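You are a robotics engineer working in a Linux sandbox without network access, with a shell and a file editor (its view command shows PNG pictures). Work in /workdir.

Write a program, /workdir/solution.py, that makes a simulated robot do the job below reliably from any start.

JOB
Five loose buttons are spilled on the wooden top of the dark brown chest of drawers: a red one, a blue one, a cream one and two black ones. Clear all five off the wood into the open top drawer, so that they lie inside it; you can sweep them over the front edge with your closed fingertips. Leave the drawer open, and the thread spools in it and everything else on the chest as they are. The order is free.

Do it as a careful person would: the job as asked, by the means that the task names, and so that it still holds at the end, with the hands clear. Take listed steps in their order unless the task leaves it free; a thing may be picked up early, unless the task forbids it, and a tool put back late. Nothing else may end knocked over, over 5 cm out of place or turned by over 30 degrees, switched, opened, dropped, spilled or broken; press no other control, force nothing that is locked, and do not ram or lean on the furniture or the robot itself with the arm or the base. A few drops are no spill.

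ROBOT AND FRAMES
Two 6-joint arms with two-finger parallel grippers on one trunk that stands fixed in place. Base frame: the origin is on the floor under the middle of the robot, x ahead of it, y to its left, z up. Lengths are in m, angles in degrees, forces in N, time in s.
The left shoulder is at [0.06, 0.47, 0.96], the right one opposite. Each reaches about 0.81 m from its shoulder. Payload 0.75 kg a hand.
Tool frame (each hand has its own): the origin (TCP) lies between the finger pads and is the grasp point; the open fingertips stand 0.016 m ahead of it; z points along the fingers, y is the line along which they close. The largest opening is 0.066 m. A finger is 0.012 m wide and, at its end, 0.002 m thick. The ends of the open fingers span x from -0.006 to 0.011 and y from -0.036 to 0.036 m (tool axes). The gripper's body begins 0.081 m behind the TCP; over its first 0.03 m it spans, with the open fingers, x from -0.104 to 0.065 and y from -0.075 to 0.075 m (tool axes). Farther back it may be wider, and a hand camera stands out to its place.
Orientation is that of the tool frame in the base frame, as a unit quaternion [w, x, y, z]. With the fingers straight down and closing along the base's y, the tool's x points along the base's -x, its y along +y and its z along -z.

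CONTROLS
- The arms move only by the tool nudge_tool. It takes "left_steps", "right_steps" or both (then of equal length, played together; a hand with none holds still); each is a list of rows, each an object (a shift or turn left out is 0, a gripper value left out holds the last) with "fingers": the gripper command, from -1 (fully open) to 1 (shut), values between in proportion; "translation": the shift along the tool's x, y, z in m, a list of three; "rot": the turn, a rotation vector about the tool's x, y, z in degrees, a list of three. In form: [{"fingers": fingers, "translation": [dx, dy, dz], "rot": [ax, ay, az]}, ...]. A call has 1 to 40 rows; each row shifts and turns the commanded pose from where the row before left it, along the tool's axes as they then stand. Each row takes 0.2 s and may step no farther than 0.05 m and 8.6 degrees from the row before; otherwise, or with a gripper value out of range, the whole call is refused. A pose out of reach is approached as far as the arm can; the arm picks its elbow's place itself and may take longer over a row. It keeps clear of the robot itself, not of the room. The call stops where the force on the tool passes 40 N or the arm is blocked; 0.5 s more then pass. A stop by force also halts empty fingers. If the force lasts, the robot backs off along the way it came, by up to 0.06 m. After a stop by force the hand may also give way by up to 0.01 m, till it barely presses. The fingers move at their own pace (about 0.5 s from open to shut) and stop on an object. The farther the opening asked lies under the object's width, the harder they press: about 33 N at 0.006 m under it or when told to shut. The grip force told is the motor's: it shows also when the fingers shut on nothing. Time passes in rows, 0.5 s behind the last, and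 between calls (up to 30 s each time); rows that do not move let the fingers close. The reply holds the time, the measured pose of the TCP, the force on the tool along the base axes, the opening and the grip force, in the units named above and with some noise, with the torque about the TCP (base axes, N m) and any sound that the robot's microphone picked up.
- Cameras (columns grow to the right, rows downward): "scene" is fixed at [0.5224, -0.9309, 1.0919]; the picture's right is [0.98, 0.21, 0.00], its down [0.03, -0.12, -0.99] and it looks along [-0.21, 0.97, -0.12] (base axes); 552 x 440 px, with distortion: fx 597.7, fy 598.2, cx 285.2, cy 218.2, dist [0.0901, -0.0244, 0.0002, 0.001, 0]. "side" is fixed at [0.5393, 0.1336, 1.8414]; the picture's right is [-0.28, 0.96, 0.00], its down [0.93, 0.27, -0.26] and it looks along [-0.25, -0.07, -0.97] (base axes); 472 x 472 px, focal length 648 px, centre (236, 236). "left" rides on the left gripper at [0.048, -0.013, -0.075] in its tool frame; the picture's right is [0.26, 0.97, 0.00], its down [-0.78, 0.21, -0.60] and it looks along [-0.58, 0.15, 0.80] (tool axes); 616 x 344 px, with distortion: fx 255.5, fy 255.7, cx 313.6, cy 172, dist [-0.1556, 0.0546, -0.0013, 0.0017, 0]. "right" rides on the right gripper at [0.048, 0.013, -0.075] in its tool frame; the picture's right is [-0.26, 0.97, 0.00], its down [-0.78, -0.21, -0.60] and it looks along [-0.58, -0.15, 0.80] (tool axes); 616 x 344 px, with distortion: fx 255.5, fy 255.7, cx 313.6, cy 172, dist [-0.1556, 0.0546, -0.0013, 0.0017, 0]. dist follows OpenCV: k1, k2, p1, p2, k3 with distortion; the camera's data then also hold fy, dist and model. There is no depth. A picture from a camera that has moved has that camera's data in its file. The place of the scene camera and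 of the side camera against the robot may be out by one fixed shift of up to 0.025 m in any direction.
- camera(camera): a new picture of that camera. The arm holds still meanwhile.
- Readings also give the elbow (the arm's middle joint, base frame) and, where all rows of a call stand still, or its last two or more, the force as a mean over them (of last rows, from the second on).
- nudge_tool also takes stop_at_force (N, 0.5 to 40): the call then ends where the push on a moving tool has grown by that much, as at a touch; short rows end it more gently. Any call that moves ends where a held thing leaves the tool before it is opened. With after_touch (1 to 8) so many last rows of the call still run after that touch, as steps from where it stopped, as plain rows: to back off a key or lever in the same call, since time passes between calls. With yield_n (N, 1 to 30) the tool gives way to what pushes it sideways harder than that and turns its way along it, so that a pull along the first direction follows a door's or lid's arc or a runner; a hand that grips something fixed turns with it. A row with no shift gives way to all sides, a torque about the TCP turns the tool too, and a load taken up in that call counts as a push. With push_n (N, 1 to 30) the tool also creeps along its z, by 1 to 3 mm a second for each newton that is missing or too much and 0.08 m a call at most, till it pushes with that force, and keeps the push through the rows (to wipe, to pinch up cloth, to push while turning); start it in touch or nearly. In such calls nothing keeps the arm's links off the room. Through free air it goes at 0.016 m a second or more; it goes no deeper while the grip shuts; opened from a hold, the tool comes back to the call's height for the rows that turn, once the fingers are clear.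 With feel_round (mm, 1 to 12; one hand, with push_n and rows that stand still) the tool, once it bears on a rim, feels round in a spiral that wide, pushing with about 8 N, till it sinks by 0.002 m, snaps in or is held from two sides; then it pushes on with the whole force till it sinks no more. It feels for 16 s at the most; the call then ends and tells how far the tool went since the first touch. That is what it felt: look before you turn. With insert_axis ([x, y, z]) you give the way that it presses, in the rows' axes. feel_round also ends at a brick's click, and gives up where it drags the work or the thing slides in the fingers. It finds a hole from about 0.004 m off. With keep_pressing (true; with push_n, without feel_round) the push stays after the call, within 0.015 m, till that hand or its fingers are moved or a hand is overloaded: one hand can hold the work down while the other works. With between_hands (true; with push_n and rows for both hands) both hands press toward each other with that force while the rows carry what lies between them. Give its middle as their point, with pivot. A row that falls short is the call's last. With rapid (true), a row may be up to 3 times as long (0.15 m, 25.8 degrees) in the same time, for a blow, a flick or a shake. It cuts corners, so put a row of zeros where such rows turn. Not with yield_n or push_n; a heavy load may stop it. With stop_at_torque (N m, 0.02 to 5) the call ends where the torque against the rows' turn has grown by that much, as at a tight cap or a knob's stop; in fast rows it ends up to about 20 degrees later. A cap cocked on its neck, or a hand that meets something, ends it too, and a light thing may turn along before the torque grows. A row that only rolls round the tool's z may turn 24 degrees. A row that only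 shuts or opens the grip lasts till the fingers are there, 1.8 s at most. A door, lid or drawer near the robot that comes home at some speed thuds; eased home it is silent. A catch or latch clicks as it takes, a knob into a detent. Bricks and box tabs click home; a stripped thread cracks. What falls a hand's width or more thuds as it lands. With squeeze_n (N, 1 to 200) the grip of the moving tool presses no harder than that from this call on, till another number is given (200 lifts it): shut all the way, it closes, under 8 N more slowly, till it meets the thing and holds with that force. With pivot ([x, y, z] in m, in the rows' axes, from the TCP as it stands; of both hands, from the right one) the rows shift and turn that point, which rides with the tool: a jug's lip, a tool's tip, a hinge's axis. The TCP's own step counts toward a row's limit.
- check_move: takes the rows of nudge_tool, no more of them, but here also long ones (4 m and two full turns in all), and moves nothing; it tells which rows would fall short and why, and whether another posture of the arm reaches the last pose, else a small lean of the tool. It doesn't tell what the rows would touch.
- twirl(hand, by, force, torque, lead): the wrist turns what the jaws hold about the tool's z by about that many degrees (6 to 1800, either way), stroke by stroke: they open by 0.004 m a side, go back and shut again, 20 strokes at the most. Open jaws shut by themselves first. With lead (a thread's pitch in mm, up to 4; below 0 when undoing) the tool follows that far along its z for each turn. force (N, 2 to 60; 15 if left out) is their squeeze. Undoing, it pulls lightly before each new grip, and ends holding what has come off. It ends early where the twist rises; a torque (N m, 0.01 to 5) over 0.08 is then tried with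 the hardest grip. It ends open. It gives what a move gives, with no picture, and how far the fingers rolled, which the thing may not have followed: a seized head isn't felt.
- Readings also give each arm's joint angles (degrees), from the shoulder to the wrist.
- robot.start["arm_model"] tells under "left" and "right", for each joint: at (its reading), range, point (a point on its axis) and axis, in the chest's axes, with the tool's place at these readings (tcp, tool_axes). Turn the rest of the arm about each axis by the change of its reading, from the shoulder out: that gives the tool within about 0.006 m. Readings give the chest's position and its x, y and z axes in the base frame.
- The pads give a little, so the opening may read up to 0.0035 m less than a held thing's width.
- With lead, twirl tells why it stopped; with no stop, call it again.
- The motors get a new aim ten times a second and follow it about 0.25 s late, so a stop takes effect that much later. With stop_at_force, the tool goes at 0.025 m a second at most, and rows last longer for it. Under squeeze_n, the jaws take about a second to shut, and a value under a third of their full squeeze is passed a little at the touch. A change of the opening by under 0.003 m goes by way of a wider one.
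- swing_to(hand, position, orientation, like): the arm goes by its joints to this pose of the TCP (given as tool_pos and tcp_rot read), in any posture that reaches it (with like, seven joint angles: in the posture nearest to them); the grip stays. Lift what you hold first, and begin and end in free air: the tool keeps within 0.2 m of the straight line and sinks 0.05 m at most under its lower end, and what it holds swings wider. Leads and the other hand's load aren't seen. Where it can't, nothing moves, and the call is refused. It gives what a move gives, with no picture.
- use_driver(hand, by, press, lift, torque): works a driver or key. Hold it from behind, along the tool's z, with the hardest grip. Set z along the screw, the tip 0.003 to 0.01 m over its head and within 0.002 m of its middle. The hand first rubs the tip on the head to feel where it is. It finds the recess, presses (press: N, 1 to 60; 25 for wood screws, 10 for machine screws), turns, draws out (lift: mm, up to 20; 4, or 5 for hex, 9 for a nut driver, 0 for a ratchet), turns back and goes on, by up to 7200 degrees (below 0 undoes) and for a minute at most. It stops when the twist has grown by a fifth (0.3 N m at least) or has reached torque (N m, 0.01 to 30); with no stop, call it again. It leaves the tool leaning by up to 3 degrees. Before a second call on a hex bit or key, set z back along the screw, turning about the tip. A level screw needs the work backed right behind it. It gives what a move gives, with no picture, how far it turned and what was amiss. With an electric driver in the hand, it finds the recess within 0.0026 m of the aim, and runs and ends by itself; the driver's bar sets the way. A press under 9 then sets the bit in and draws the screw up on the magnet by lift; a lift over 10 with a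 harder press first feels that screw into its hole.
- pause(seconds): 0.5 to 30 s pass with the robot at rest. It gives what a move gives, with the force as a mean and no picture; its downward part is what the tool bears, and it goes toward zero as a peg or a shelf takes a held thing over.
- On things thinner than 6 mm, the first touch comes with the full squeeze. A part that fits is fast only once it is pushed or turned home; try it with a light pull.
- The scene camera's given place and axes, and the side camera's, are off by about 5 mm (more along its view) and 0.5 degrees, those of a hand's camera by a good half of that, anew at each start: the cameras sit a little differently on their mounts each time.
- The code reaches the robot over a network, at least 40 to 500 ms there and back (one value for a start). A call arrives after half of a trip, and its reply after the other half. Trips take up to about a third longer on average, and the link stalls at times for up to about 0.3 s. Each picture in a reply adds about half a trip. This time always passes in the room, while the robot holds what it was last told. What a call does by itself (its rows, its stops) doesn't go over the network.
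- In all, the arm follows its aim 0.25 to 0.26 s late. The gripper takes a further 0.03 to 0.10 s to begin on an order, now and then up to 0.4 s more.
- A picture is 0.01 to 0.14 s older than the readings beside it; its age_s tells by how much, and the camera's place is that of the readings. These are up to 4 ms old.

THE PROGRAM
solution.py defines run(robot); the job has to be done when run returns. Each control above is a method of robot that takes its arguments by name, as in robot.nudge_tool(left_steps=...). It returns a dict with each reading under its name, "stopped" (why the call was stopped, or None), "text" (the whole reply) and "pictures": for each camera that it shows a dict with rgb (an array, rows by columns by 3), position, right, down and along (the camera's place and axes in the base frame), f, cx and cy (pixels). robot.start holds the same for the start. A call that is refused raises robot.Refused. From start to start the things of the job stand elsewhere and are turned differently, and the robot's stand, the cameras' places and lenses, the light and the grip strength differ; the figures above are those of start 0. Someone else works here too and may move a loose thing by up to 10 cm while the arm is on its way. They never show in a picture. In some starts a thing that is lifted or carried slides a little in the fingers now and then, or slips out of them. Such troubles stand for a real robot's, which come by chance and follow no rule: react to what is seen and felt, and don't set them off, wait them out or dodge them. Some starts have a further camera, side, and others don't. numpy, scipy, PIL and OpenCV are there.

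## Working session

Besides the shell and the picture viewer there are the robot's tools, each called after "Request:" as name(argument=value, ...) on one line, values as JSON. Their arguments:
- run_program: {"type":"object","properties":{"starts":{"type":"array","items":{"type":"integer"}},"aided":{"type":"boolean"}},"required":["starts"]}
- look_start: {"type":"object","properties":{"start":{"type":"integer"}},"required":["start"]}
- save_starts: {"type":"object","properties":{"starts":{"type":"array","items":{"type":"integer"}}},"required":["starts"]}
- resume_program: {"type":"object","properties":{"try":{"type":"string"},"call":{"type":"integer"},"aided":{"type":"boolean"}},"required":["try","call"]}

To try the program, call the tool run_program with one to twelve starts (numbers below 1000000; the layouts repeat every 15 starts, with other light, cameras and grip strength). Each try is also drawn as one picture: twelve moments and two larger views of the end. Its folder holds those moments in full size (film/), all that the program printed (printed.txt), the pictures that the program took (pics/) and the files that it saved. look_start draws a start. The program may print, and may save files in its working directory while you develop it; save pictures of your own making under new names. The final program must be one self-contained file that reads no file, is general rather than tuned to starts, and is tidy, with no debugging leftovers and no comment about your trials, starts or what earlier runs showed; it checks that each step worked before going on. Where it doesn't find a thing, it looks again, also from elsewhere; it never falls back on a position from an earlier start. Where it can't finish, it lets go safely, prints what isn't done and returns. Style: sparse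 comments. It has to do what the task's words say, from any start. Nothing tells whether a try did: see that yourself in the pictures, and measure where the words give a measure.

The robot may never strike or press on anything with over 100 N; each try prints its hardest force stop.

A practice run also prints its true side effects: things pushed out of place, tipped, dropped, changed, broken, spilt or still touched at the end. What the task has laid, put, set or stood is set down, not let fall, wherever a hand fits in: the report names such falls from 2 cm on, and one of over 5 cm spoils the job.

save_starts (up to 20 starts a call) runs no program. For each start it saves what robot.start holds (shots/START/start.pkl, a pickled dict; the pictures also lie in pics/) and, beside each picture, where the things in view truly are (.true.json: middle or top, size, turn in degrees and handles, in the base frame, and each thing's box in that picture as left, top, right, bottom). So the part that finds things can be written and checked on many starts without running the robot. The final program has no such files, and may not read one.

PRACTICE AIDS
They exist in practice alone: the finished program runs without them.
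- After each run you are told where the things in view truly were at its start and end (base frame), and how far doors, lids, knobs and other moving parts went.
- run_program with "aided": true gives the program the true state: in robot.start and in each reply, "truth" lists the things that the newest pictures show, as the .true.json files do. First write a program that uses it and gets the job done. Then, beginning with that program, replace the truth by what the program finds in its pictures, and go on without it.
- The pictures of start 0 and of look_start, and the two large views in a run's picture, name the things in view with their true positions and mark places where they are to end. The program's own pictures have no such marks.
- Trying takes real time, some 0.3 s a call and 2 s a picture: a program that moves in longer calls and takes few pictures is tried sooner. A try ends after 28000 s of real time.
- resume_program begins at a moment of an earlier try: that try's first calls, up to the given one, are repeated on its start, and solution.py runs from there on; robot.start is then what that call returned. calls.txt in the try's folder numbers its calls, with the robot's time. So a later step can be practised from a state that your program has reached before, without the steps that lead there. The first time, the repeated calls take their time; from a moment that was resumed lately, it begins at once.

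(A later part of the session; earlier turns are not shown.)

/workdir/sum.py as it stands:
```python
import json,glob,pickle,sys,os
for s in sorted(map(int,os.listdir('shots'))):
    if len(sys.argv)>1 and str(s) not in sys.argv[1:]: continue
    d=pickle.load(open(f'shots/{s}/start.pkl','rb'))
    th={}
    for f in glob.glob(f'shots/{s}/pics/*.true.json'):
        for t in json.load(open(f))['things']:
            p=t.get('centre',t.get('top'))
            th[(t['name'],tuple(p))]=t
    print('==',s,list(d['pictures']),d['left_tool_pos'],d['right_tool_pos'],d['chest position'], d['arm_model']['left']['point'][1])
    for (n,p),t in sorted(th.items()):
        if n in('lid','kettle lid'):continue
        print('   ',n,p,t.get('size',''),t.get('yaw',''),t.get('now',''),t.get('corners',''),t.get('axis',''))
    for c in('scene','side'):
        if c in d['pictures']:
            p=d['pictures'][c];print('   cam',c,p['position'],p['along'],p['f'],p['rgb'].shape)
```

View /workdir/m_side.png

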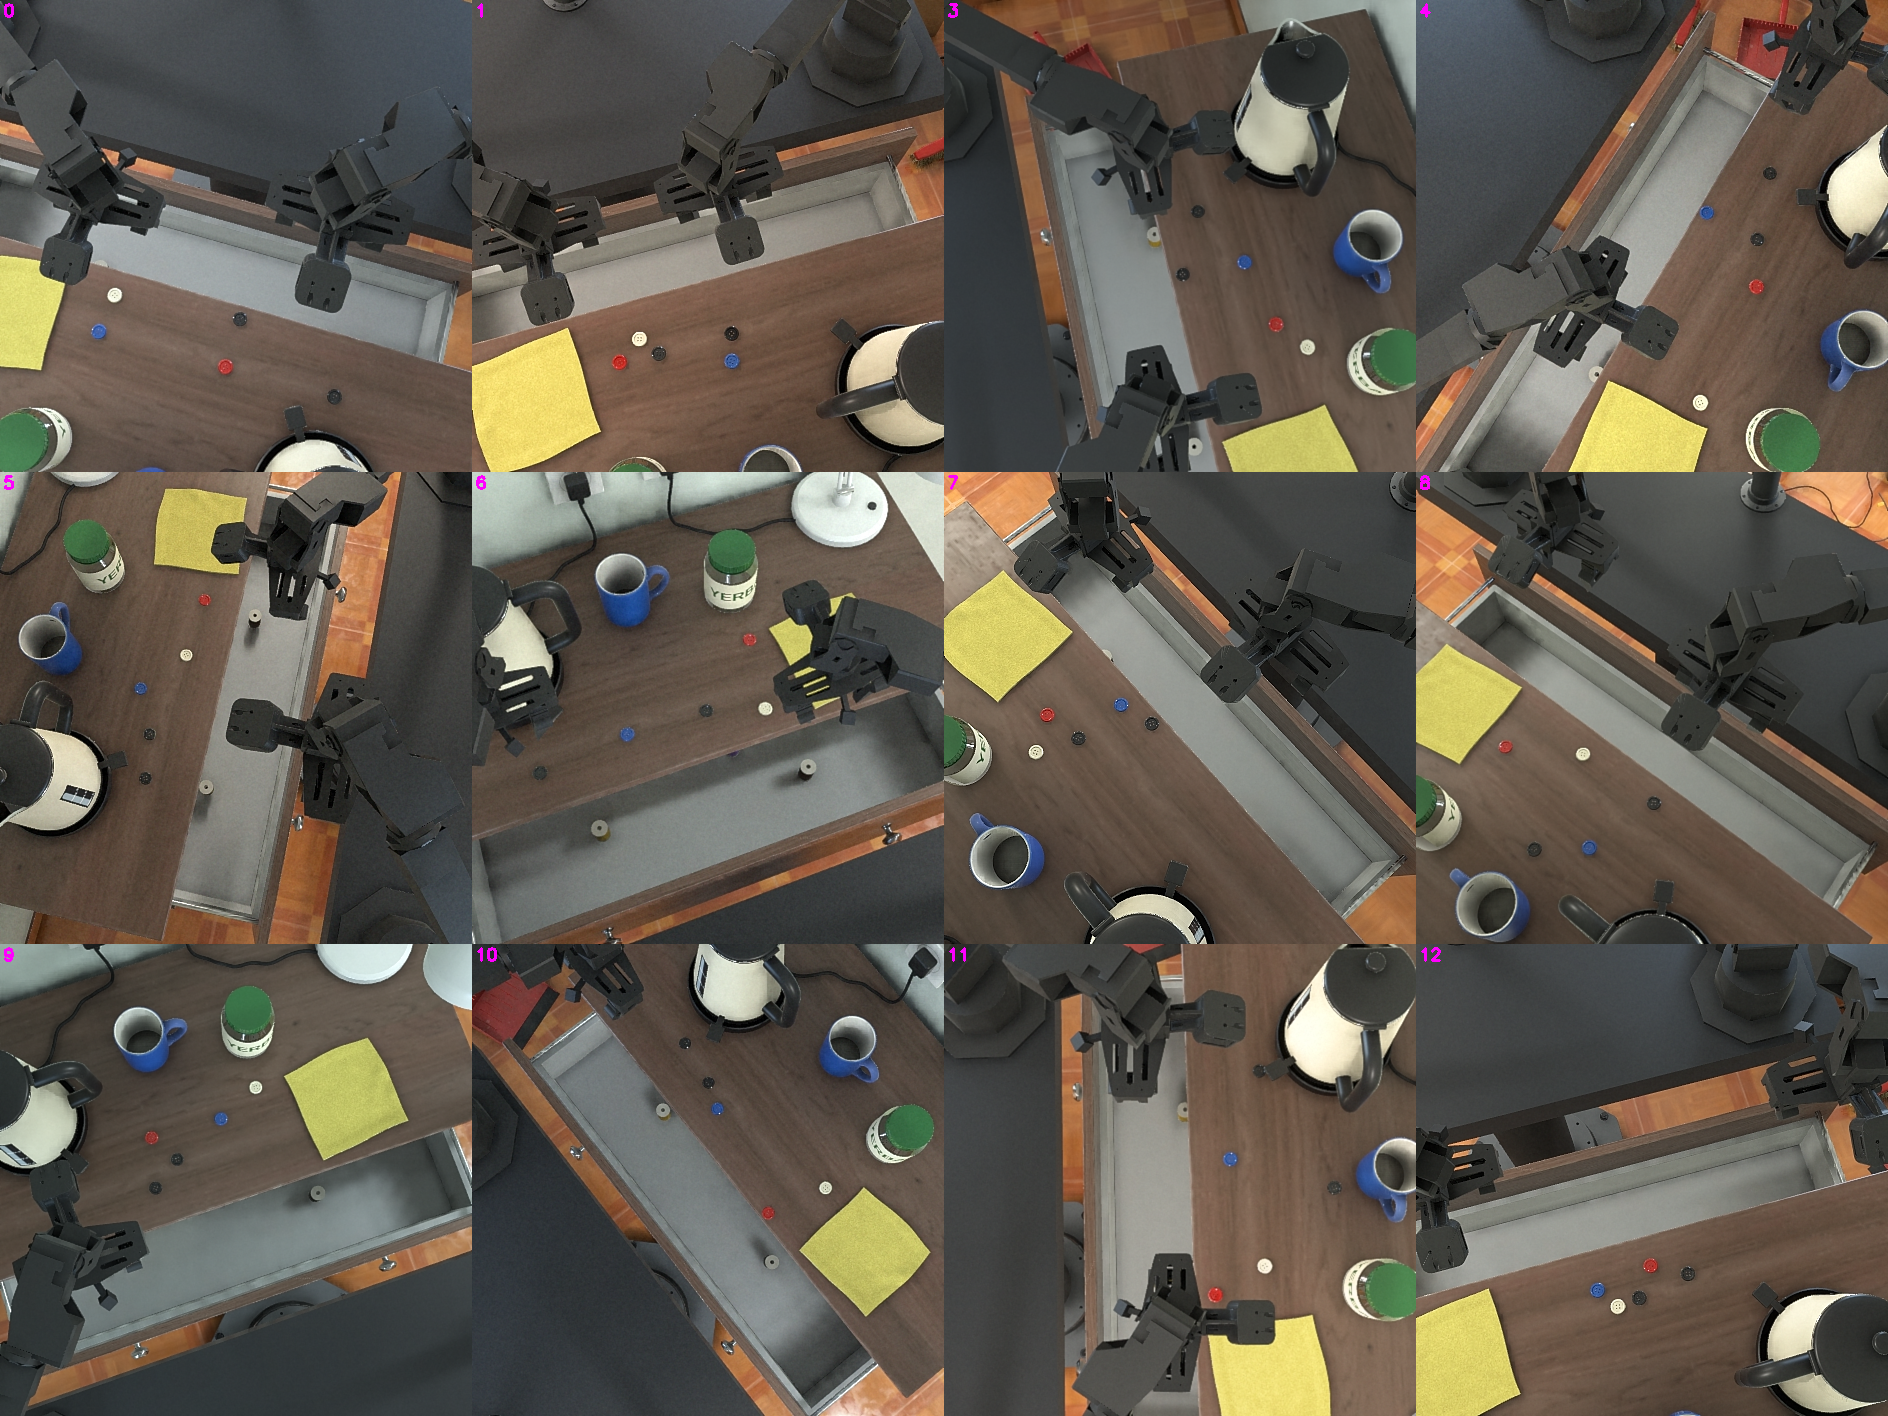

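View /workdir/m_scene.png

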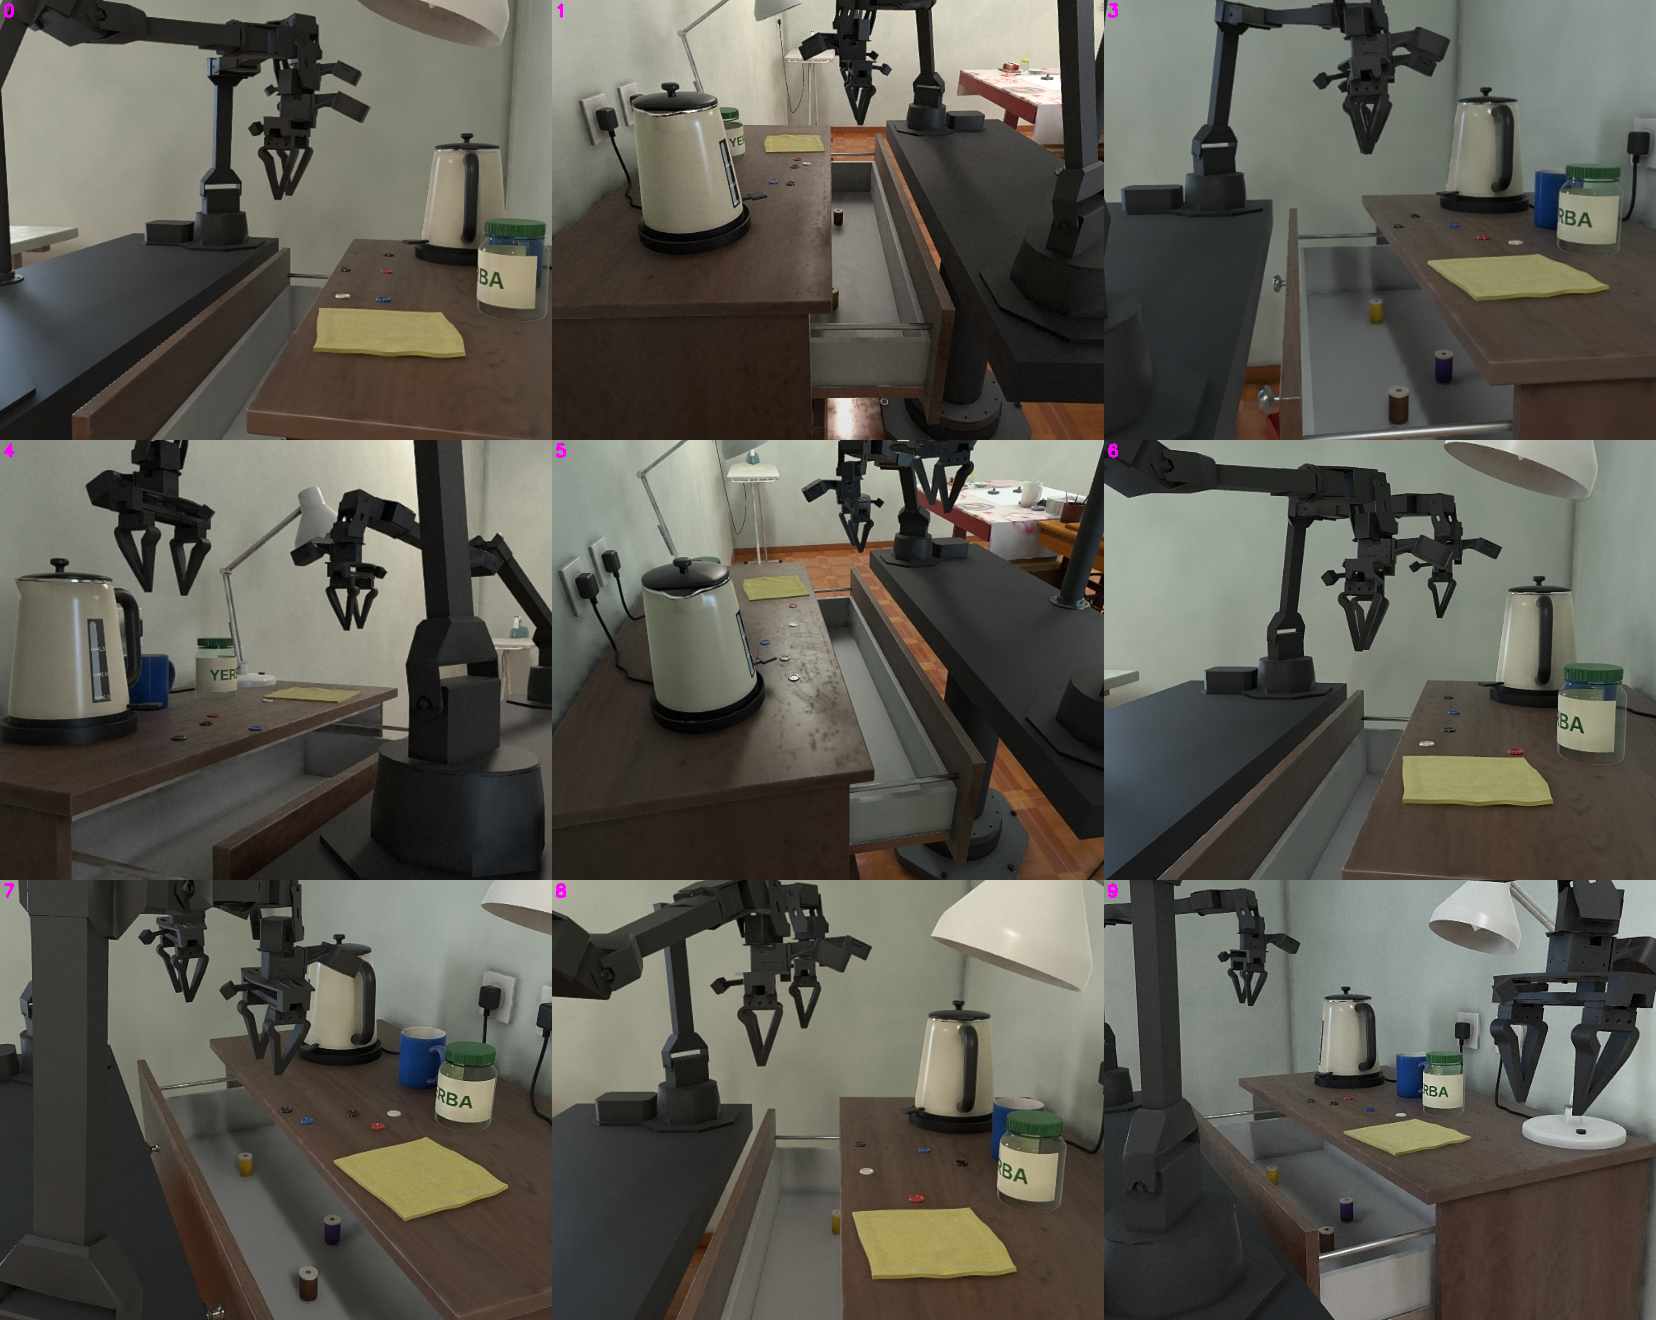

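View /workdir/m_right.png

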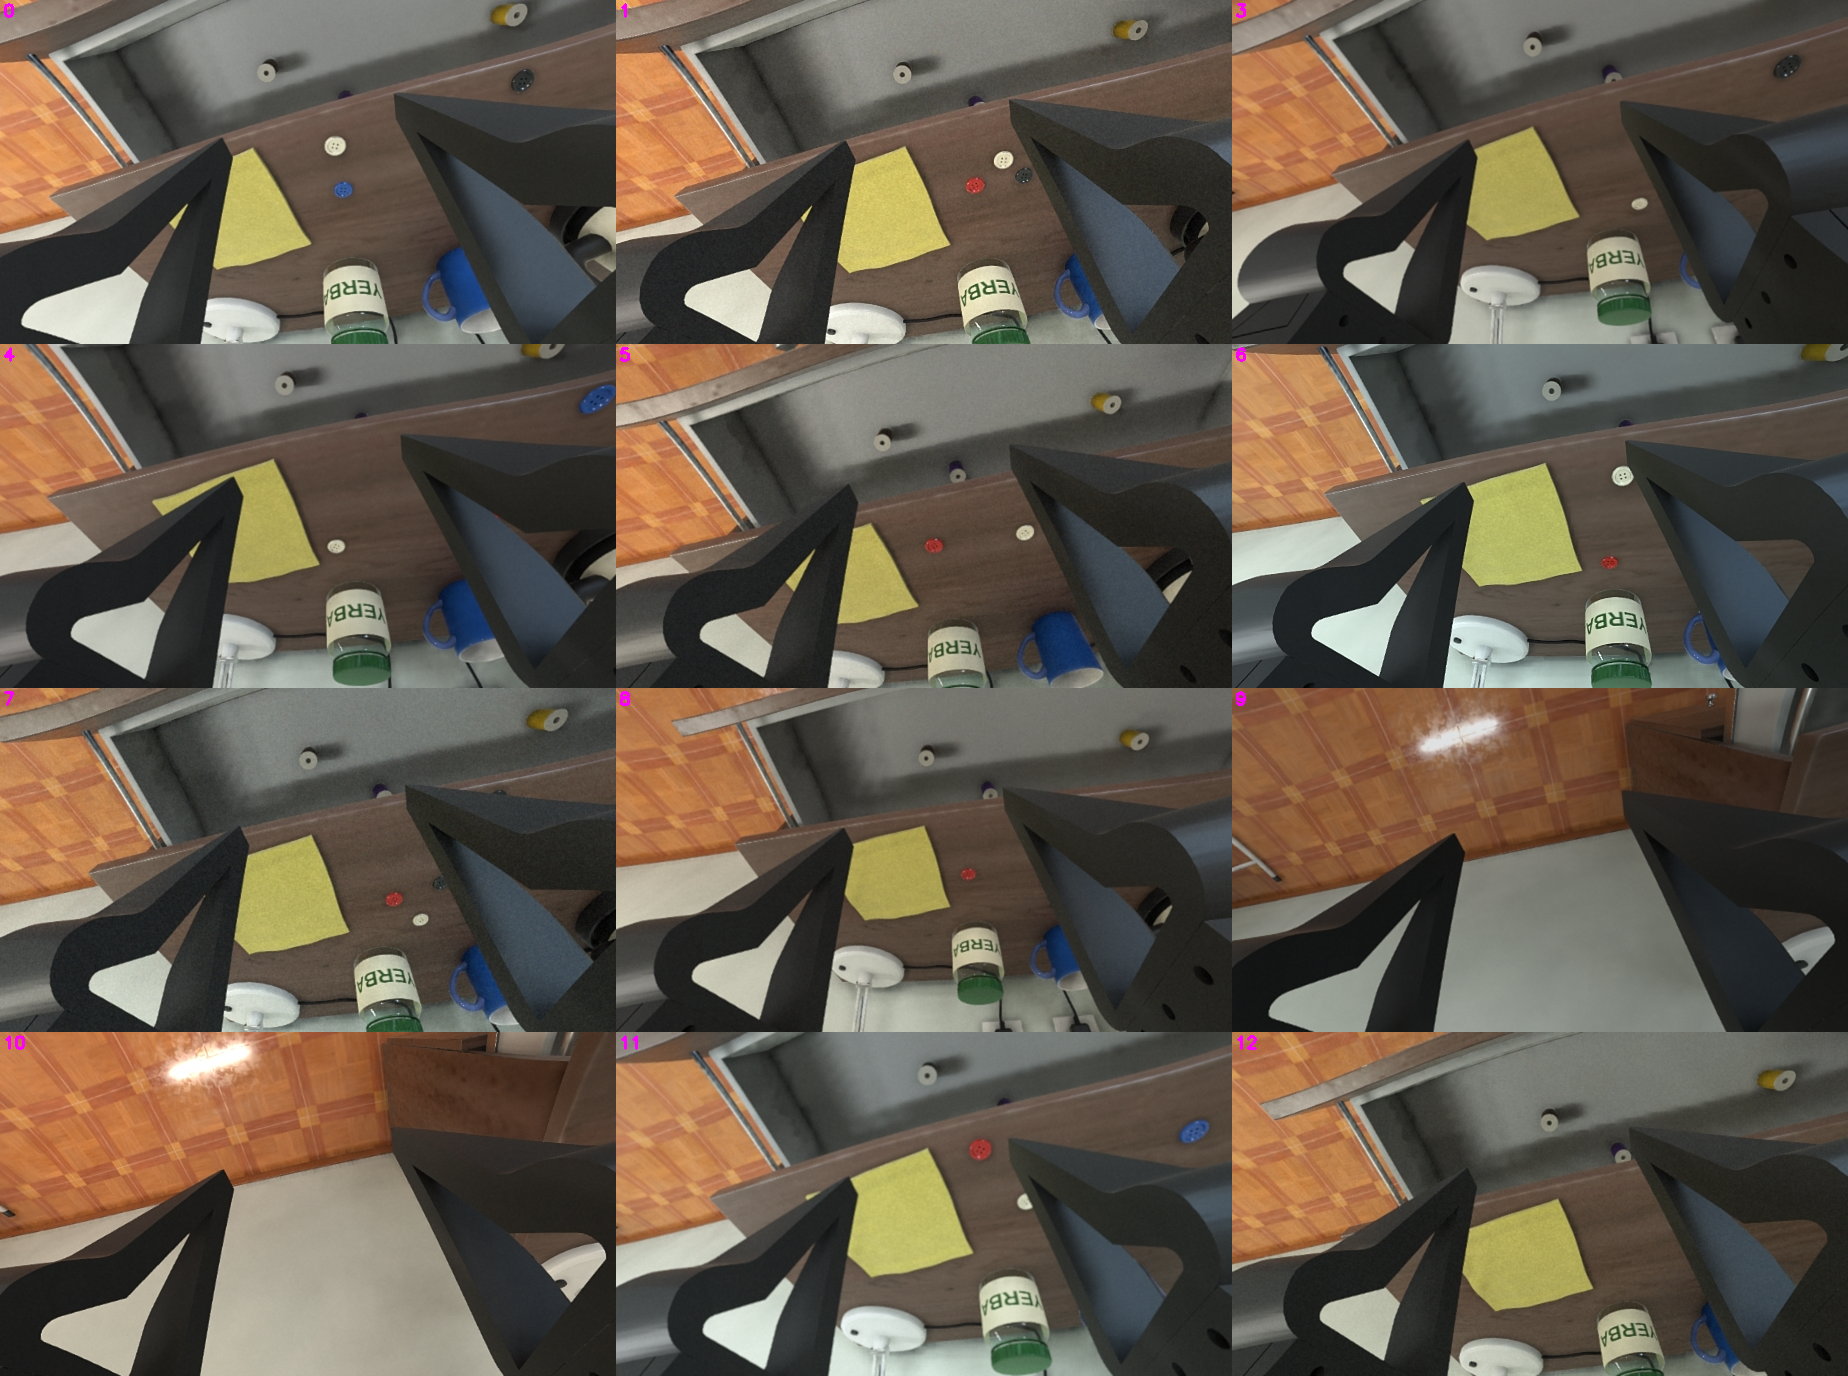

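```bash
cd /workdir; python3 sum.py 8 9 10 11 12 13 14 17 | grep -v -e spool -e cam -e mug -e "kettle base" -e rag -e jar | cut -c1-140
```

```text
== 8 ['scene', 'right', 'left', 'side'] [0.3306, 0.2574, 1.0846] [0.2876, -0.0373, 1.0776] [-0.0001, 0.0, 0.96] [0.06, 0.47, 0.0]
    button (0.425, 0.219, 0.862) [0.022, 0.021, 0.004] -58.0   
    button (0.431, 0.084, 0.862) [0.022, 0.021, 0.004] 26.0   
    button (0.496, -0.02, 0.862) [0.022, 0.021, 0.004] -26.0   
    button (0.536, 0.186, 0.862) [0.022, 0.021, 0.004] 25.0   
    button (0.587, 0.124, 0.862) [0.022, 0.021, 0.004] 79.0   
    kettle (0.62, 0.336, 0.974) [0.219, 0.156, 0.196] -90.0   
    kettle switch (0.524, 0.312, 0.898)   0.0  [0.5, -0.87, 0.0]
    top chest drawer (0.364, 0.1, 0.691)   0.18  [-1.0, 0.0, 0.0]
    top chest drawer inside (0.427, 0.1, 0.643) [0.837, 0.354] -90.0   
== 9 ['scene', 'right', 'left', 'side'] [0.3449, 0.237, 1.0857] [0.3587, -0.6778, 1.0416] [-0.0, 0.0002, 0.96] [0.06, 0.47, 0.0]
    button (0.451, 0.159, 0.862) [0.022, 0.021, 0.004] 47.0   
    button (0.485, 0.11, 0.862) [0.022, 0.021, 0.004] -1.0   
    button (0.527, 0.019, 0.862) [0.022, 0.021, 0.004] -173.0   
    button (0.534, 0.139, 0.862) [0.022, 0.021, 0.004] 51.0   
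    button (0.559, -0.054, 0.862) [0.022, 0.021, 0.004] -91.0   
    kettle (0.62, 0.287, 0.974) [0.219, 0.156, 0.196] -90.0   
    kettle switch (0.523, 0.263, 0.898)   0.0  [0.5, -0.87, 0.0]
    top chest drawer (0.364, 0.05, 0.691)   0.18  [-1.0, 0.0, 0.0]
    top chest drawer inside (0.427, 0.05, 0.643) [0.837, 0.354] -90.0   
== 10 ['scene', 'right', 'left', 'side'] [0.3984, 0.4137, 1.061] [0.3919, -0.6212, 1.0246] [-0.0, 0.0, 0.9601] [0.06, 0.47, 0.0]
    button (0.403, 0.013, 0.862) [0.022, 0.021, 0.004] 14.0   
    button (0.449, 0.212, 0.862) [0.022, 0.021, 0.004] 150.0   
    button (0.466, 0.259, 0.862) [0.022, 0.021, 0.004] 176.0   
    button (0.478, 0.342, 0.862) [0.022, 0.021, 0.004] -91.0   
    button (0.509, -0.015, 0.862) [0.022, 0.021, 0.004] -176.0   
    kettle (0.62, 0.336, 0.974) [0.219, 0.156, 0.196] -90.0   
    kettle switch (0.524, 0.312, 0.898)   0.0  [0.5, -0.87, 0.0]
    top chest drawer inside (0.427, 0.1, 0.643) [0.837, 0.354] -90.0   
== 11 ['scene', 'right', 'left', 'side'] [0.3252, 0.2641, 1.1202] [0.3513, -0.042, 1.018] [0.0001, -0.0, 0.9601] [0.06, 0.47, 0.0]
    button (0.419, -0.021, 0.862) [0.022, 0.021, 0.004] -40.0   
    button (0.451, 0.184, 0.862) [0.022, 0.021, 0.004] -173.0   
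    button (0.495, 0.019, 0.862) [0.022, 0.021, 0.004] -150.0   
    button (0.503, 0.323, 0.862) [0.022, 0.021, 0.004] 42.0   
    button (0.608, 0.134, 0.862) [0.022, 0.021, 0.004] -79.0   
    kettle (0.62, 0.337, 0.974) [0.219, 0.156, 0.196] -90.0   
    kettle switch (0.523, 0.313, 0.898)   0.0  [0.5, -0.87, 0.0]
    top chest drawer (0.364, 0.1, 0.691)   0.18  [-1.0, 0.0, 0.0]
    top chest drawer inside (0.427, 0.1, 0.643) [0.837, 0.354] -90.0   
== 12 ['scene', 'right', 'left', 'side'] [0.3907, 0.3878, 1.1228] [0.3511, -0.0489, 1.0181] [-0.0, 0.0002, 0.96] [0.06, 0.47, 0.0]
    button (0.485, 0.169, 0.862) [0.022, 0.021, 0.004] -66.0   
    button (0.499, 0.084, 0.862) [0.022, 0.021, 0.004] -121.0   
    button (0.511, 0.219, 0.862) [0.022, 0.021, 0.004] -14.0   
    button (0.526, 0.14, 0.862) [0.022, 0.021, 0.004] -146.0   
    button (0.53, 0.107, 0.862) [0.022, 0.021, 0.004] 172.0   
    kettle (0.67, 0.336, 0.974) [0.219, 0.156, 0.196] -90.0   
    kettle switch (0.574, 0.312, 0.898)   0.0  [0.5, -0.87, 0.0]
    top chest drawer (0.414, 0.1, 0.691)   0.18  [-1.0, 0.0, 0.0]
    top chest drawer inside (0.477, 0.1, 0.643) [0.837, 0.354] -90.0   
== 13 ['scene', 'right', 'left', 'side'] [0.3536, 0.0212, 1.0167] [0.3249, -0.2636, 1.1069] [-0.0001, -0.0, 0.9599] [0.06, 0.47, 0.0]
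    button (0.455, -0.211, 0.862) [0.022, 0.021, 0.004] 19.0   
    button (0.491, 0.055, 0.862) [0.022, 0.021, 0.004] 85.0   
    button (0.516, -0.15, 0.862) [0.022, 0.021, 0.004] 109.0   
    button (0.598, -0.112, 0.862) [0.022, 0.021, 0.004] -95.0   
    button (0.603, -0.202, 0.862) [0.022, 0.021, 0.004] 76.0   
    kettle (0.62, 0.086, 0.974) [0.219, 0.156, 0.196] -90.0   
    kettle switch (0.523, 0.062, 0.898)   0.0  [0.5, -0.87, 0.0]
    top chest drawer (0.364, -0.15, 0.691)   0.18  [-1.0, 0.0, 0.0]
    top chest drawer inside (0.427, -0.15, 0.643) [0.837, 0.354] -90.0   
== 14 ['scene', 'right', 'left', 'side'] [0.328, 0.2599, 1.0942] [0.2878, -0.0375, 1.058] [-0.0, 0.0001, 0.9598] [0.06, 0.47, 0.0]
    button (0.408, 0.078, 0.862) [0.022, 0.021, 0.004] -126.0   
    button (0.408, 0.194, 0.862) [0.022, 0.021, 0.004] 77.0   
    button (0.429, 0.025, 0.862) [0.022, 0.021, 0.004] 116.0   
    button (0.477, 0.326, 0.862) [0.022, 0.021, 0.004] 129.0   
    button (0.51, 0.206, 0.862) [0.022, 0.021, 0.004] 161.0   
    kettle (0.62, 0.336, 0.974) [0.219, 0.156, 0.196] -90.0   
    kettle switch (0.524, 0.312, 0.898)   0.0  [0.5, -0.87, 0.0]
    top chest drawer (0.364, 0.1, 0.691)   0.18  [-1.0, 0.0, 0.0]
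    top chest drawer inside (0.427, 0.1, 0.643) [0.837, 0.354] -90.0   
== 17 ['scene', 'right', 'left', 'side'] [0.3635, 0.2068, 1.0463] [0.326, -0.1375, 1.0405] [0.0001, -0.0, 0.9602] [0.06, 0.47, 0.0]
    button (0.399, -0.015, 0.862) [0.022, 0.021, 0.004] 146.0   
    button (0.425, 0.059, 0.862) [0.022, 0.021, 0.004] -177.0   
    button (0.464, 0.016, 0.862) [0.022, 0.021, 0.004] -42.0   
    button (0.476, -0.086, 0.862) [0.022, 0.021, 0.004] 156.0   
    button (0.569, 0.185, 0.862) [0.022, 0.021, 0.004] 32.0   
    kettle (0.62, 0.287, 0.974) [0.219, 0.156, 0.196] -90.0   
    kettle switch (0.523, 0.263, 0.898)   0.0  [0.5, -0.87, 0.0]
    top chest drawer inside (0.427, 0.05, 0.643) [0.837, 0.354] -90.0   
```

```bash
cd /workdir; cat > solution.py <<'E'
import numpy as np, pickle
from scipy.spatial.transform import Rotation as Rot
LOG=[]
def q2R(q): return Rot.from_quat([q[1],q[2],q[3],q[0]]).as_matrix()
DOWN=np.diag([-1.,1,-1])
def orient(yaw,tilt=0,tdir=180):
    t=np.radians(tdir)
    ax=np.array([-np.sin(t),np.cos(t),0])
    return Rot.from_rotvec(ax*np.radians(tilt)).as_matrix()@Rot.from_euler('z',yaw,degrees=True).as_matrix()@DOWN
class Arm:
    def __init__(s,robot,side):
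        s.r=robot;s.side=side;s.read(robot.start);s.cp=s.p.copy();s.cR=s.R.copy()
    def read(s,d):
        s.p=np.array(d[s.side+'_tool_pos']);s.R=q2R(d[s.side+'_tcp_rot']);s.d=d
    def go(s,p,R=None,step=.04,tag='',**kw):
        p=np.array(p,float);R=s.cR if R is None else R
        rv=Rot.from_matrix(s.cR.T@R).as_rotvec()
        n=max(1,int(np.ceil(max(np.linalg.norm(p-s.cp)/step,np.degrees(np.linalg.norm(rv))/8))))
        rows=[];Rc=s.cR
        for i in range(n):
            rows.append(dict(fingers=1,translation=list(Rc.T@(p-s.cp)/n),rot=list(np.degrees(rv)/n)))
            Rc=Rc@Rot.from_rotvec(rv/n).as_matrix()
        d=s.r.nudge_tool(**{s.side+'_steps':rows},**kw)
        s.cp=p;s.cR=R;s.read(d)
        print(tag,'cmd',p.round(4),'got',s.p,'dR',np.degrees(Rot.from_matrix(s.R@R.T).as_rotvec()).round(1),'F',d[s.side+'_force'],d['stopped'],'t',d['t'],list(d['pictures']))
        LOG.append(('go',tag,p,R,d))
        return d
    def pic(s,cam=None):
        d=s.r.camera(camera=cam or s.side);LOG.append(('pic',cam or s.side,s.cp,s.cR,d));return d
def run(robot):
    L=Arm(robot,'left');R=Arm(robot,'right')
    d=R.go([.3,-.35,1.1],orient(0));print(d['text']);print(d.keys())
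    d=L.go([.33,.1,1.1],orient(0));print(d['text'])
    d=L.pic();print(d['text'])
    L.go([.33,.1,1.1]);L.go([.33,.1,1.1])
    L.go([.33,.1,1.1],orient(0,-20));L.pic()
    L.go([.42,.0,1.0],orient(-90));L.pic();L.pic('scene');L.pic('side')
    L.go([.45,.0,.91],orient(-90));L.pic()
    for i in range(12):
        d=L.go([.45,0,.90-.004*i],step=.004,tag='down')
    print(d['text'])
    L.pic();L.pic('scene')
    L.go([.45,0,.92]);L.pic()
    pickle.dump(LOG,open('log.pkl','wb'))
E
```

```text
(no output)
```

Request:
run_program(starts=[0], aided=true)

```text
start 0: the program ran to its end; ended at 23 s after 29 calls; force stops 0; side effects: none; picture: runs/002_start0/film.png
truly, at the start (base frame, m): button middle [0.427, -0.089, 0.862], turned 151.0 degrees; top chest drawer inside top [0.427, 0.0, 0.643], turned -90.0 degrees; button middle [0.482, 0.1, 0.862], turned -56.0 degrees; button middle [0.485, -0.094, 0.862], turned -110.0 degrees; button middle [0.409, 0.101, 0.862], turned -102.0 degrees; button middle [0.479, 0.263, 0.862], turned -5.0 degrees; yellow rag middle [0.493, -0.242, 0.863], its own corners [[0.404, -0.17, 0.863], [0.422, -0.327, 0.863], [0.578, -0.312, 0.866], [0.561, -0.156, 0.863]], 100% lying open; kettle switch middle [0.523, 0.213, 0.898], turned to 0.0 degrees (shut 0.0, open 14.0); lid middle [0.65, -0.12, 0.974], turned -90.0 degrees; kettle lid middle [0.621, 0.265, 1.075], turned to -0.0 degrees (shut 0.0, open 82.0); yerba jar middle [0.65, -0.12, 0.919], turned -90.0 degrees; top chest drawer middle [0.364, 0.0, 0.691], slid to 0.18 (shut 0.0, open 0.343); kettle middle [0.62, 0.237, 0.974], turned -90.0 degrees; thread spool middle [0.367, -0.17, 0.665], turned -120.0 degrees; thread spool middle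 [0.457, -0.06, 0.665], turned 78.0 degrees; mug middle [0.68, 0.032, 0.907], turned -90.0 degrees
truly, at the end (base frame, m): button middle [0.427, -0.089, 0.862], turned 151.0 degrees; top chest drawer inside top [0.427, 0.0, 0.643], turned -90.0 degrees; button middle [0.482, 0.1, 0.862], turned -56.0 degrees; button middle [0.485, -0.094, 0.862], turned -110.0 degrees; button middle [0.409, 0.101, 0.862], turned -102.0 degrees; button middle [0.479, 0.263, 0.862], turned -5.0 degrees; kettle switch middle [0.523, 0.213, 0.898], turned to 0.0 degrees (shut 0.0, open 14.0); yellow rag middle [0.493, -0.242, 0.863], its own corners [[0.404, -0.17, 0.863], [0.422, -0.327, 0.863], [0.578, -0.312, 0.866], [0.561, -0.156, 0.863]], 100% lying open; kettle middle [0.62, 0.237, 0.974], turned -90.0 degrees; kettle lid middle [0.621, 0.265, 1.075], turned to -0.0 degrees (shut 0.0, open 82.0); top chest drawer middle [0.364, 0.0, 0.691], slid to 0.18 (shut 0.0, open 0.343); thread spool middle [0.387, 0.21, 0.665], turned 95.0 degrees; kettle base middle [0.62, 0.268, 0.871], turned -90.0 degrees; mug middle [0.68, 0.032, 0.907], turned -90.0 degrees; desk lamp middle [0.651, -0.37, 1.088], turned -90.0 degrees; lid middle [0.65, -0.12, 0.974], turned -90.0 degrees
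truly, parts that move: kettle switch turns from 0 (shut) to 14 (open) degrees: 0 at the start, 0 to 0 on the way, 0 at the end; kettle lid turns from 0 (shut) to 82 (open) degrees: -0 at the start, -0 to -0 on the way, -0 at the end; top chest drawer slides from 0 (shut) to 343 (open) mm: 180 at the start, 180 to 180 on the way, 180 at the end
3282 0.1019 1.1011] dR [-0.3 -0.5  0.1] F [-17.8, 19.9, -14.1] None t 6.1 []
 cmd [0.42 0.   1.  ] got [0.3319 0.1003 1.0959] dR [14.7 15.2 85.7] F [-16.2, 19.6, -12.0] None t 7.1 []
 cmd [0.45 0.   0.91] got [0.3085 0.1251 1.0017] dR [16.1 15.2 85.8] F [14.5, -15.2, 2.1] None t 8.8 []
down cmd [0.45 0.   0.9 ] got [0.3033 0.1261 0.9911] dR [16.1 15.1 85.7] F [14.8, -15.0, 3.2] None t 10.2 []
down cmd [0.45  0.    0.896] got [0.3015 0.1271 0.9873] dR [16.1 15.1 85.7] F [13.8, -14.7, 2.8] None t 11.2 []
down cmd [0.45  0.    0.892] got [0.2999 0.1271 0.9845] dR [16.1 15.2 85.8] F [15.1, -15.2, 2.0] None t 12.2 []
down cmd [0.45  0.    0.888] got [0.2992 0.1268 0.9806] dR [16.1 15.2 85.8] F [13.7, -14.8, 3.4] None t 13.2 []
down cmd [0.45  0.    0.884] got [0.2973 0.1271 0.9755] dR [16.2 15.1 85.9] F [13.8, -14.4, 1.0] None t 14.2 []
down cmd [0.45 0.   0.88] got [0.2961 0.1274 0.9724] dR [16.2 15.1 85.8] F [13.7, -15.0, 2.7] None t 15.2 []
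down cmd [0.45  0.    0.876] got [0.2949 0.128  0.9691] dR [16.2 15.1 85.8] F [12.8, -13.3, 1.5] None t 16.3 []
down cmd [0.45  0.    0.872] got [0.294  0.1272 0.9665] dR [15.9 15.  85.8] F [12.4, -13.3, 2.1] None t 17.3 []
down cmd [0.45  0.    0.868] got [0.2925 0.1275 0.9623] dR [15.9 15.  85.8] F [12.9, -12.5, 2.1] None t 18.3 []
down cmd [0.45  0.    0.864] got [0.2907 0.1275 0.9586] dR [15.9 15.  85.8] F [12.6, -13.3, 1.0] None t 19.3 []
down cmd [0.45 0.   0.86] got [0.2895 0.1284 0.9539] dR [16.  14.9 85.8] F [13.6, -13.8, 0.4] None t 20.3 []
down cmd [0.45  0.    0.856] got [0.2882 0.1283 0.9508] dR [16.  14.9 85.8] F [12.8, -12.7, 1.9] None t 21.4 []
t: 21.4
left_tool_pos: [0.2882, 0.1283, 0.9508]
left_tcp_rot: [-0.172, 0.028, 0.985, 0.006]
left_force: [12.8, -12.7, 1.9]
left_ft_torque: [0.31, 0.17, -0.06]
left_gripper_width: 0.0
left_gripper_force: 26.2
left_joint angles: [49.5, 21.5, 0.0, 83.6, 14.1, 88.9, 44.1]
left_elbow: [0.1678, 0.344, 1.2169]
right_tool_pos: [0.299, -0.3494, 1.0987]
right_tcp_rot: [-0.002, 0.002, 1.0, 0.005]
right_force: [4.0, 2.5, 0.9]
right_ft_torque: [0.0, -0.17, -0.03]
right_gripper_width: 0.0
right_gripper_force: 22.5
right_joint angles: [26.3, -16.9, 0.0, 100.4, 0.6, 96.5, 26.6]
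right_elbow: [0.0331, -0.4842, 1.2642]
left joints allow a turn about the tool's z of: [210.0, -130.0]
chest position: [-0.0, -0.0001, 0.96]
chest axes: [[1.0, 0.0, 0.0], [0.0, 1.0, 0.0], [0.0, 0.0, 1.0]]
 cmd [0.45 0.   0.92] got [0.3063 0.129  1.0131] dR [15.3 15.1 85.3] F [-6.3, 6.8, -6.6] None t 22.7 []
```

```bash
cd /workdir; ls -R runs/002_start0 | head -80; cat runs/002_start0/calls.txt | cut -c1-250| head -20; head -70 runs/002_start0/printed.txt
```

```text
runs/002_start0:
calls.txt
film
film.png
log.pkl
pics
printed.txt
solution.py

runs/002_start0/film:
00_0s.png
01_6s.png
02_6s.png
03_7s.png
04_7s.png
05_13s.png
06_13s.png
07_18s.png
08_18s.png
09_22s.png
10_22s.png
11_23s.png

runs/002_start0/pics:
000_left.json
000_left.png
000_right.json
000_right.png
000_scene.json
000_scene.png
000_side.json
000_side.png
003_left.json
003_left.png
008_left.json
008_left.png
010_left.json
010_left.png
011_scene.json
011_scene.png
012_side.json
012_side.png
014_left.json
014_left.png
029_left.json
029_left.png
030_scene.json
030_scene.png
032_left.json
032_left.png
1 2.0 s nudge_tool
2 3.1 s nudge_tool
3 3.2 s camera
4 4.0 s nudge_tool
5 4.8 s nudge_tool
6 6.1 s nudge_tool
7 6.2 s camera
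8 7.1 s nudge_tool
9 7.2 s camera
10 7.3 s camera
11 7.5 s camera
12 8.8 s nudge_tool
13 8.9 s camera
14 10.2 s nudge_tool
15 11.2 s nudge_tool
16 12.2 s nudge_tool
17 13.2 s nudge_tool
18 14.2 s nudge_tool
19 15.2 s nudge_tool
20 16.3 s nudge_tool
 cmd [ 0.3  -0.35  1.1 ] got [ 0.3014 -0.3468  1.0993] dR [ 0.6 -0.1 -0.1] F [11.4, 5.5, 7.3] None t 2.0 []
t: 2.0
left_tool_pos: [0.3097, 0.1723, 1.0938]
left_tcp_rot: [-0.002, 0.0, 1.0, 0.004]
left_force: [-0.2, -1.0, 0.7]
left_ft_torque: [0.0, 0.01, 0.06]
left_gripper_width: 0.0661
left_gripper_force: 0.1
left_joint angles: [50.1, 6.6, 0.0, 75.3, -0.1, 98.7, 50.0]
left_elbow: [0.1201, 0.398, 1.2511]
right_tool_pos: [0.3014, -0.3468, 1.0993]
right_tcp_rot: [0.001, 0.001, 1.0, 0.005]
right_force: [11.4, 5.5, 7.3]
right_ft_torque: [0.13, -0.46, -0.04]
right_gripper_width: 0.0
right_gripper_force: 22.5
right_joint angles: [26.7, -16.5, 0.0, 99.9, 0.5, 96.2, 26.7]
right_elbow: [0.035, -0.483, 1.2649]
right joints allow a turn about the tool's z of: [140.0, -200.0]
chest position: [-0.0, -0.0001, 0.96]
chest axes: [[1.0, 0.0, 0.0], [0.0, 1.0, 0.0], [0.0, 0.0, 1.0]]
dict_keys(['stopped', 'text', 't', 'left_tool_pos', 'left_tcp_rot', 'left_force', 'left_ft_torque', 'left_gripper_width', 'left_gripper_force', 'left_joint angles', 'left_elbow', 'right_tool_pos', 'right_tcp_rot', 'right_force', 'right_ft_torque', 'right_gripper_width', 'right_gripper_force', 'right_joint angles', 'right_elbow', "right joints allow a turn about the tool's z of", 'chest position', 'chest axes', 'truth', 'pictures'])
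 cmd [0.33 0.1  1.1 ] got [0.328  0.1053 1.1021] dR [ 0.1 -0.1  0.1] F [-11.1, 15.4, -10.8] None t 3.1 []
t: 3.1
left_tool_pos: [0.328, 0.1053, 1.1021]
left_tcp_rot: [0.001, -0.001, 1.0, 0.001]
left_force: [-11.1, 15.4, -10.8]
left_ft_torque: [-0.2, -0.14, -0.02]
left_gripper_width: 0.0
left_gripper_force: 25.9
left_joint angles: [53.7, 21.4, 0.0, 52.2, -0.1, 106.4, 53.7]
left_elbow: [0.1579, 0.3369, 1.217]
right_tool_pos: [0.3012, -0.3481, 1.0993]
right_tcp_rot: [0.0, 0.002, 1.0, 0.005]
right_force: [10.2, 6.9, 4.7]
right_ft_torque: [0.11, -0.43, -0.08]
right_gripper_width: 0.0
right_gripper_force: 22.9
right_joint angles: [26.4, -16.6, 0.0, 100.0, 0.6, 96.3, 26.6]
right_elbow: [0.0339, -0.483, 1.264]
left joints allow a turn about the tool's z of: [220.0, -120.0]
chest position: [-0.0, -0.0001, 0.96]
chest axes: [[1.0, 0.0, 0.0], [0.0, 1.0, 0.0], [0.0, 0.0, 1.0]]
taken
 cmd [0.33 0.1  1.1 ] got [0.3289 0.1038 1.1025] dR [ 0.1 -0.2  0.1] F [-13.2, 17.6, -12.7] None t 4.0 []
 cmd [0.33 0.1  1.1 ] got [0.329  0.1037 1.1026] dR [ 0.  -0.2  0. ] F [-11.9, 16.5, -11.4] None t 4.8 []
 cmd [0.33 0.1  1.1 ] got [0.3282 0.1019 1.1011] dR [-0.3 -0.5  0.1] F [-17.8, 19.9, -14.1] None t 6.1 []
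 cmd [0.42 0.   1.  ] got [0.3319 0.1003 1.0959] dR [14.7 15.2 85.7] F [-16.2, 19.6, -12.0] None t 7.1 []
 cmd [0.45 0.   0.91] got [0.3085 0.1251 1.0017] dR [16.1 15.2 85.8] F [14.5, -15.2, 2.1] None t 8.8 []
down cmd [0.45 0.   0.9 ] got [0.3033 0.1261 0.9911] dR [16.1 15.1 85.7] F [14.8, -15.0, 3.2] None t 10.2 []
down cmd [0.45  0.    0.896] got [0.3015 0.1271 0.9873] dR [16.1 15.1 85.7] F [13.8, -14.7, 2.8] None t 11.2 []
down cmd [0.45  0.    0.892] got [0.2999 0.1271 0.9845] dR [16.1 15.2 85.8] F [15.1, -15.2, 2.0] None t 12.2 []
down cmd [0.45  0.    0.888] got [0.2992 0.1268 0.9806] dR [16.1 15.2 85.8] F [13.7, -14.8, 3.4] None t 13.2 []
down cmd [0.45  0.    0.884] got [0.2973 0.1271 0.9755] dR [16.2 15.1 85.9] F [13.8, -14.4, 1.0] None t 14.2 []
down cmd [0.45 0.   0.88] got [0.2961 0.1274 0.9724] dR [16.2 15.1 85.8] F [13.7, -15.0, 2.7] None t 15.2 []
down cmd [0.45  0.    0.876] got [0.2949 0.128  0.9691] dR [16.2 15.1 85.8] F [12.8, -13.3, 1.5] None t 16.3 []
down cmd [0.45  0.    0.872] got [0.294  0.1272 0.9665] dR [15.9 15.  85.8] F [12.4, -13.3, 2.1] None t 17.3 []
down cmd [0.45  0.    0.868] got [0.2925 0.1275 0.9623] dR [15.9 15.  85.8] F [12.9, -12.5, 2.1] None t 18.3 []
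down cmd [0.45  0.    0.864] got [0.2907 0.1275 0.9586] dR [15.9 15.  85.8] F [12.6, -13.3, 1.0] None t 19.3 []
down cmd [0.45 0.   0.86] got [0.2895 0.1284 0.9539] dR [16.  14.9 85.8] F [13.6, -13.8, 0.4] None t 20.3 []
down cmd [0.45  0.    0.856] got [0.2882 0.1283 0.9508] dR [16.  14.9 85.8] F [12.8, -12.7, 1.9] None t 21.4 []
t: 21.4
left_tool_pos: [0.2882, 0.1283, 0.9508]
left_tcp_rot: [-0.172, 0.028, 0.985, 0.006]
left_force: [12.8, -12.7, 1.9]
left_ft_torque: [0.31, 0.17, -0.06]
left_gripper_width: 0.0
left_gripper_force: 26.2
left_joint angles: [49.5, 21.5, 0.0, 83.6, 14.1, 88.9, 44.1]
left_elbow: [0.1678, 0.344, 1.2169]
```

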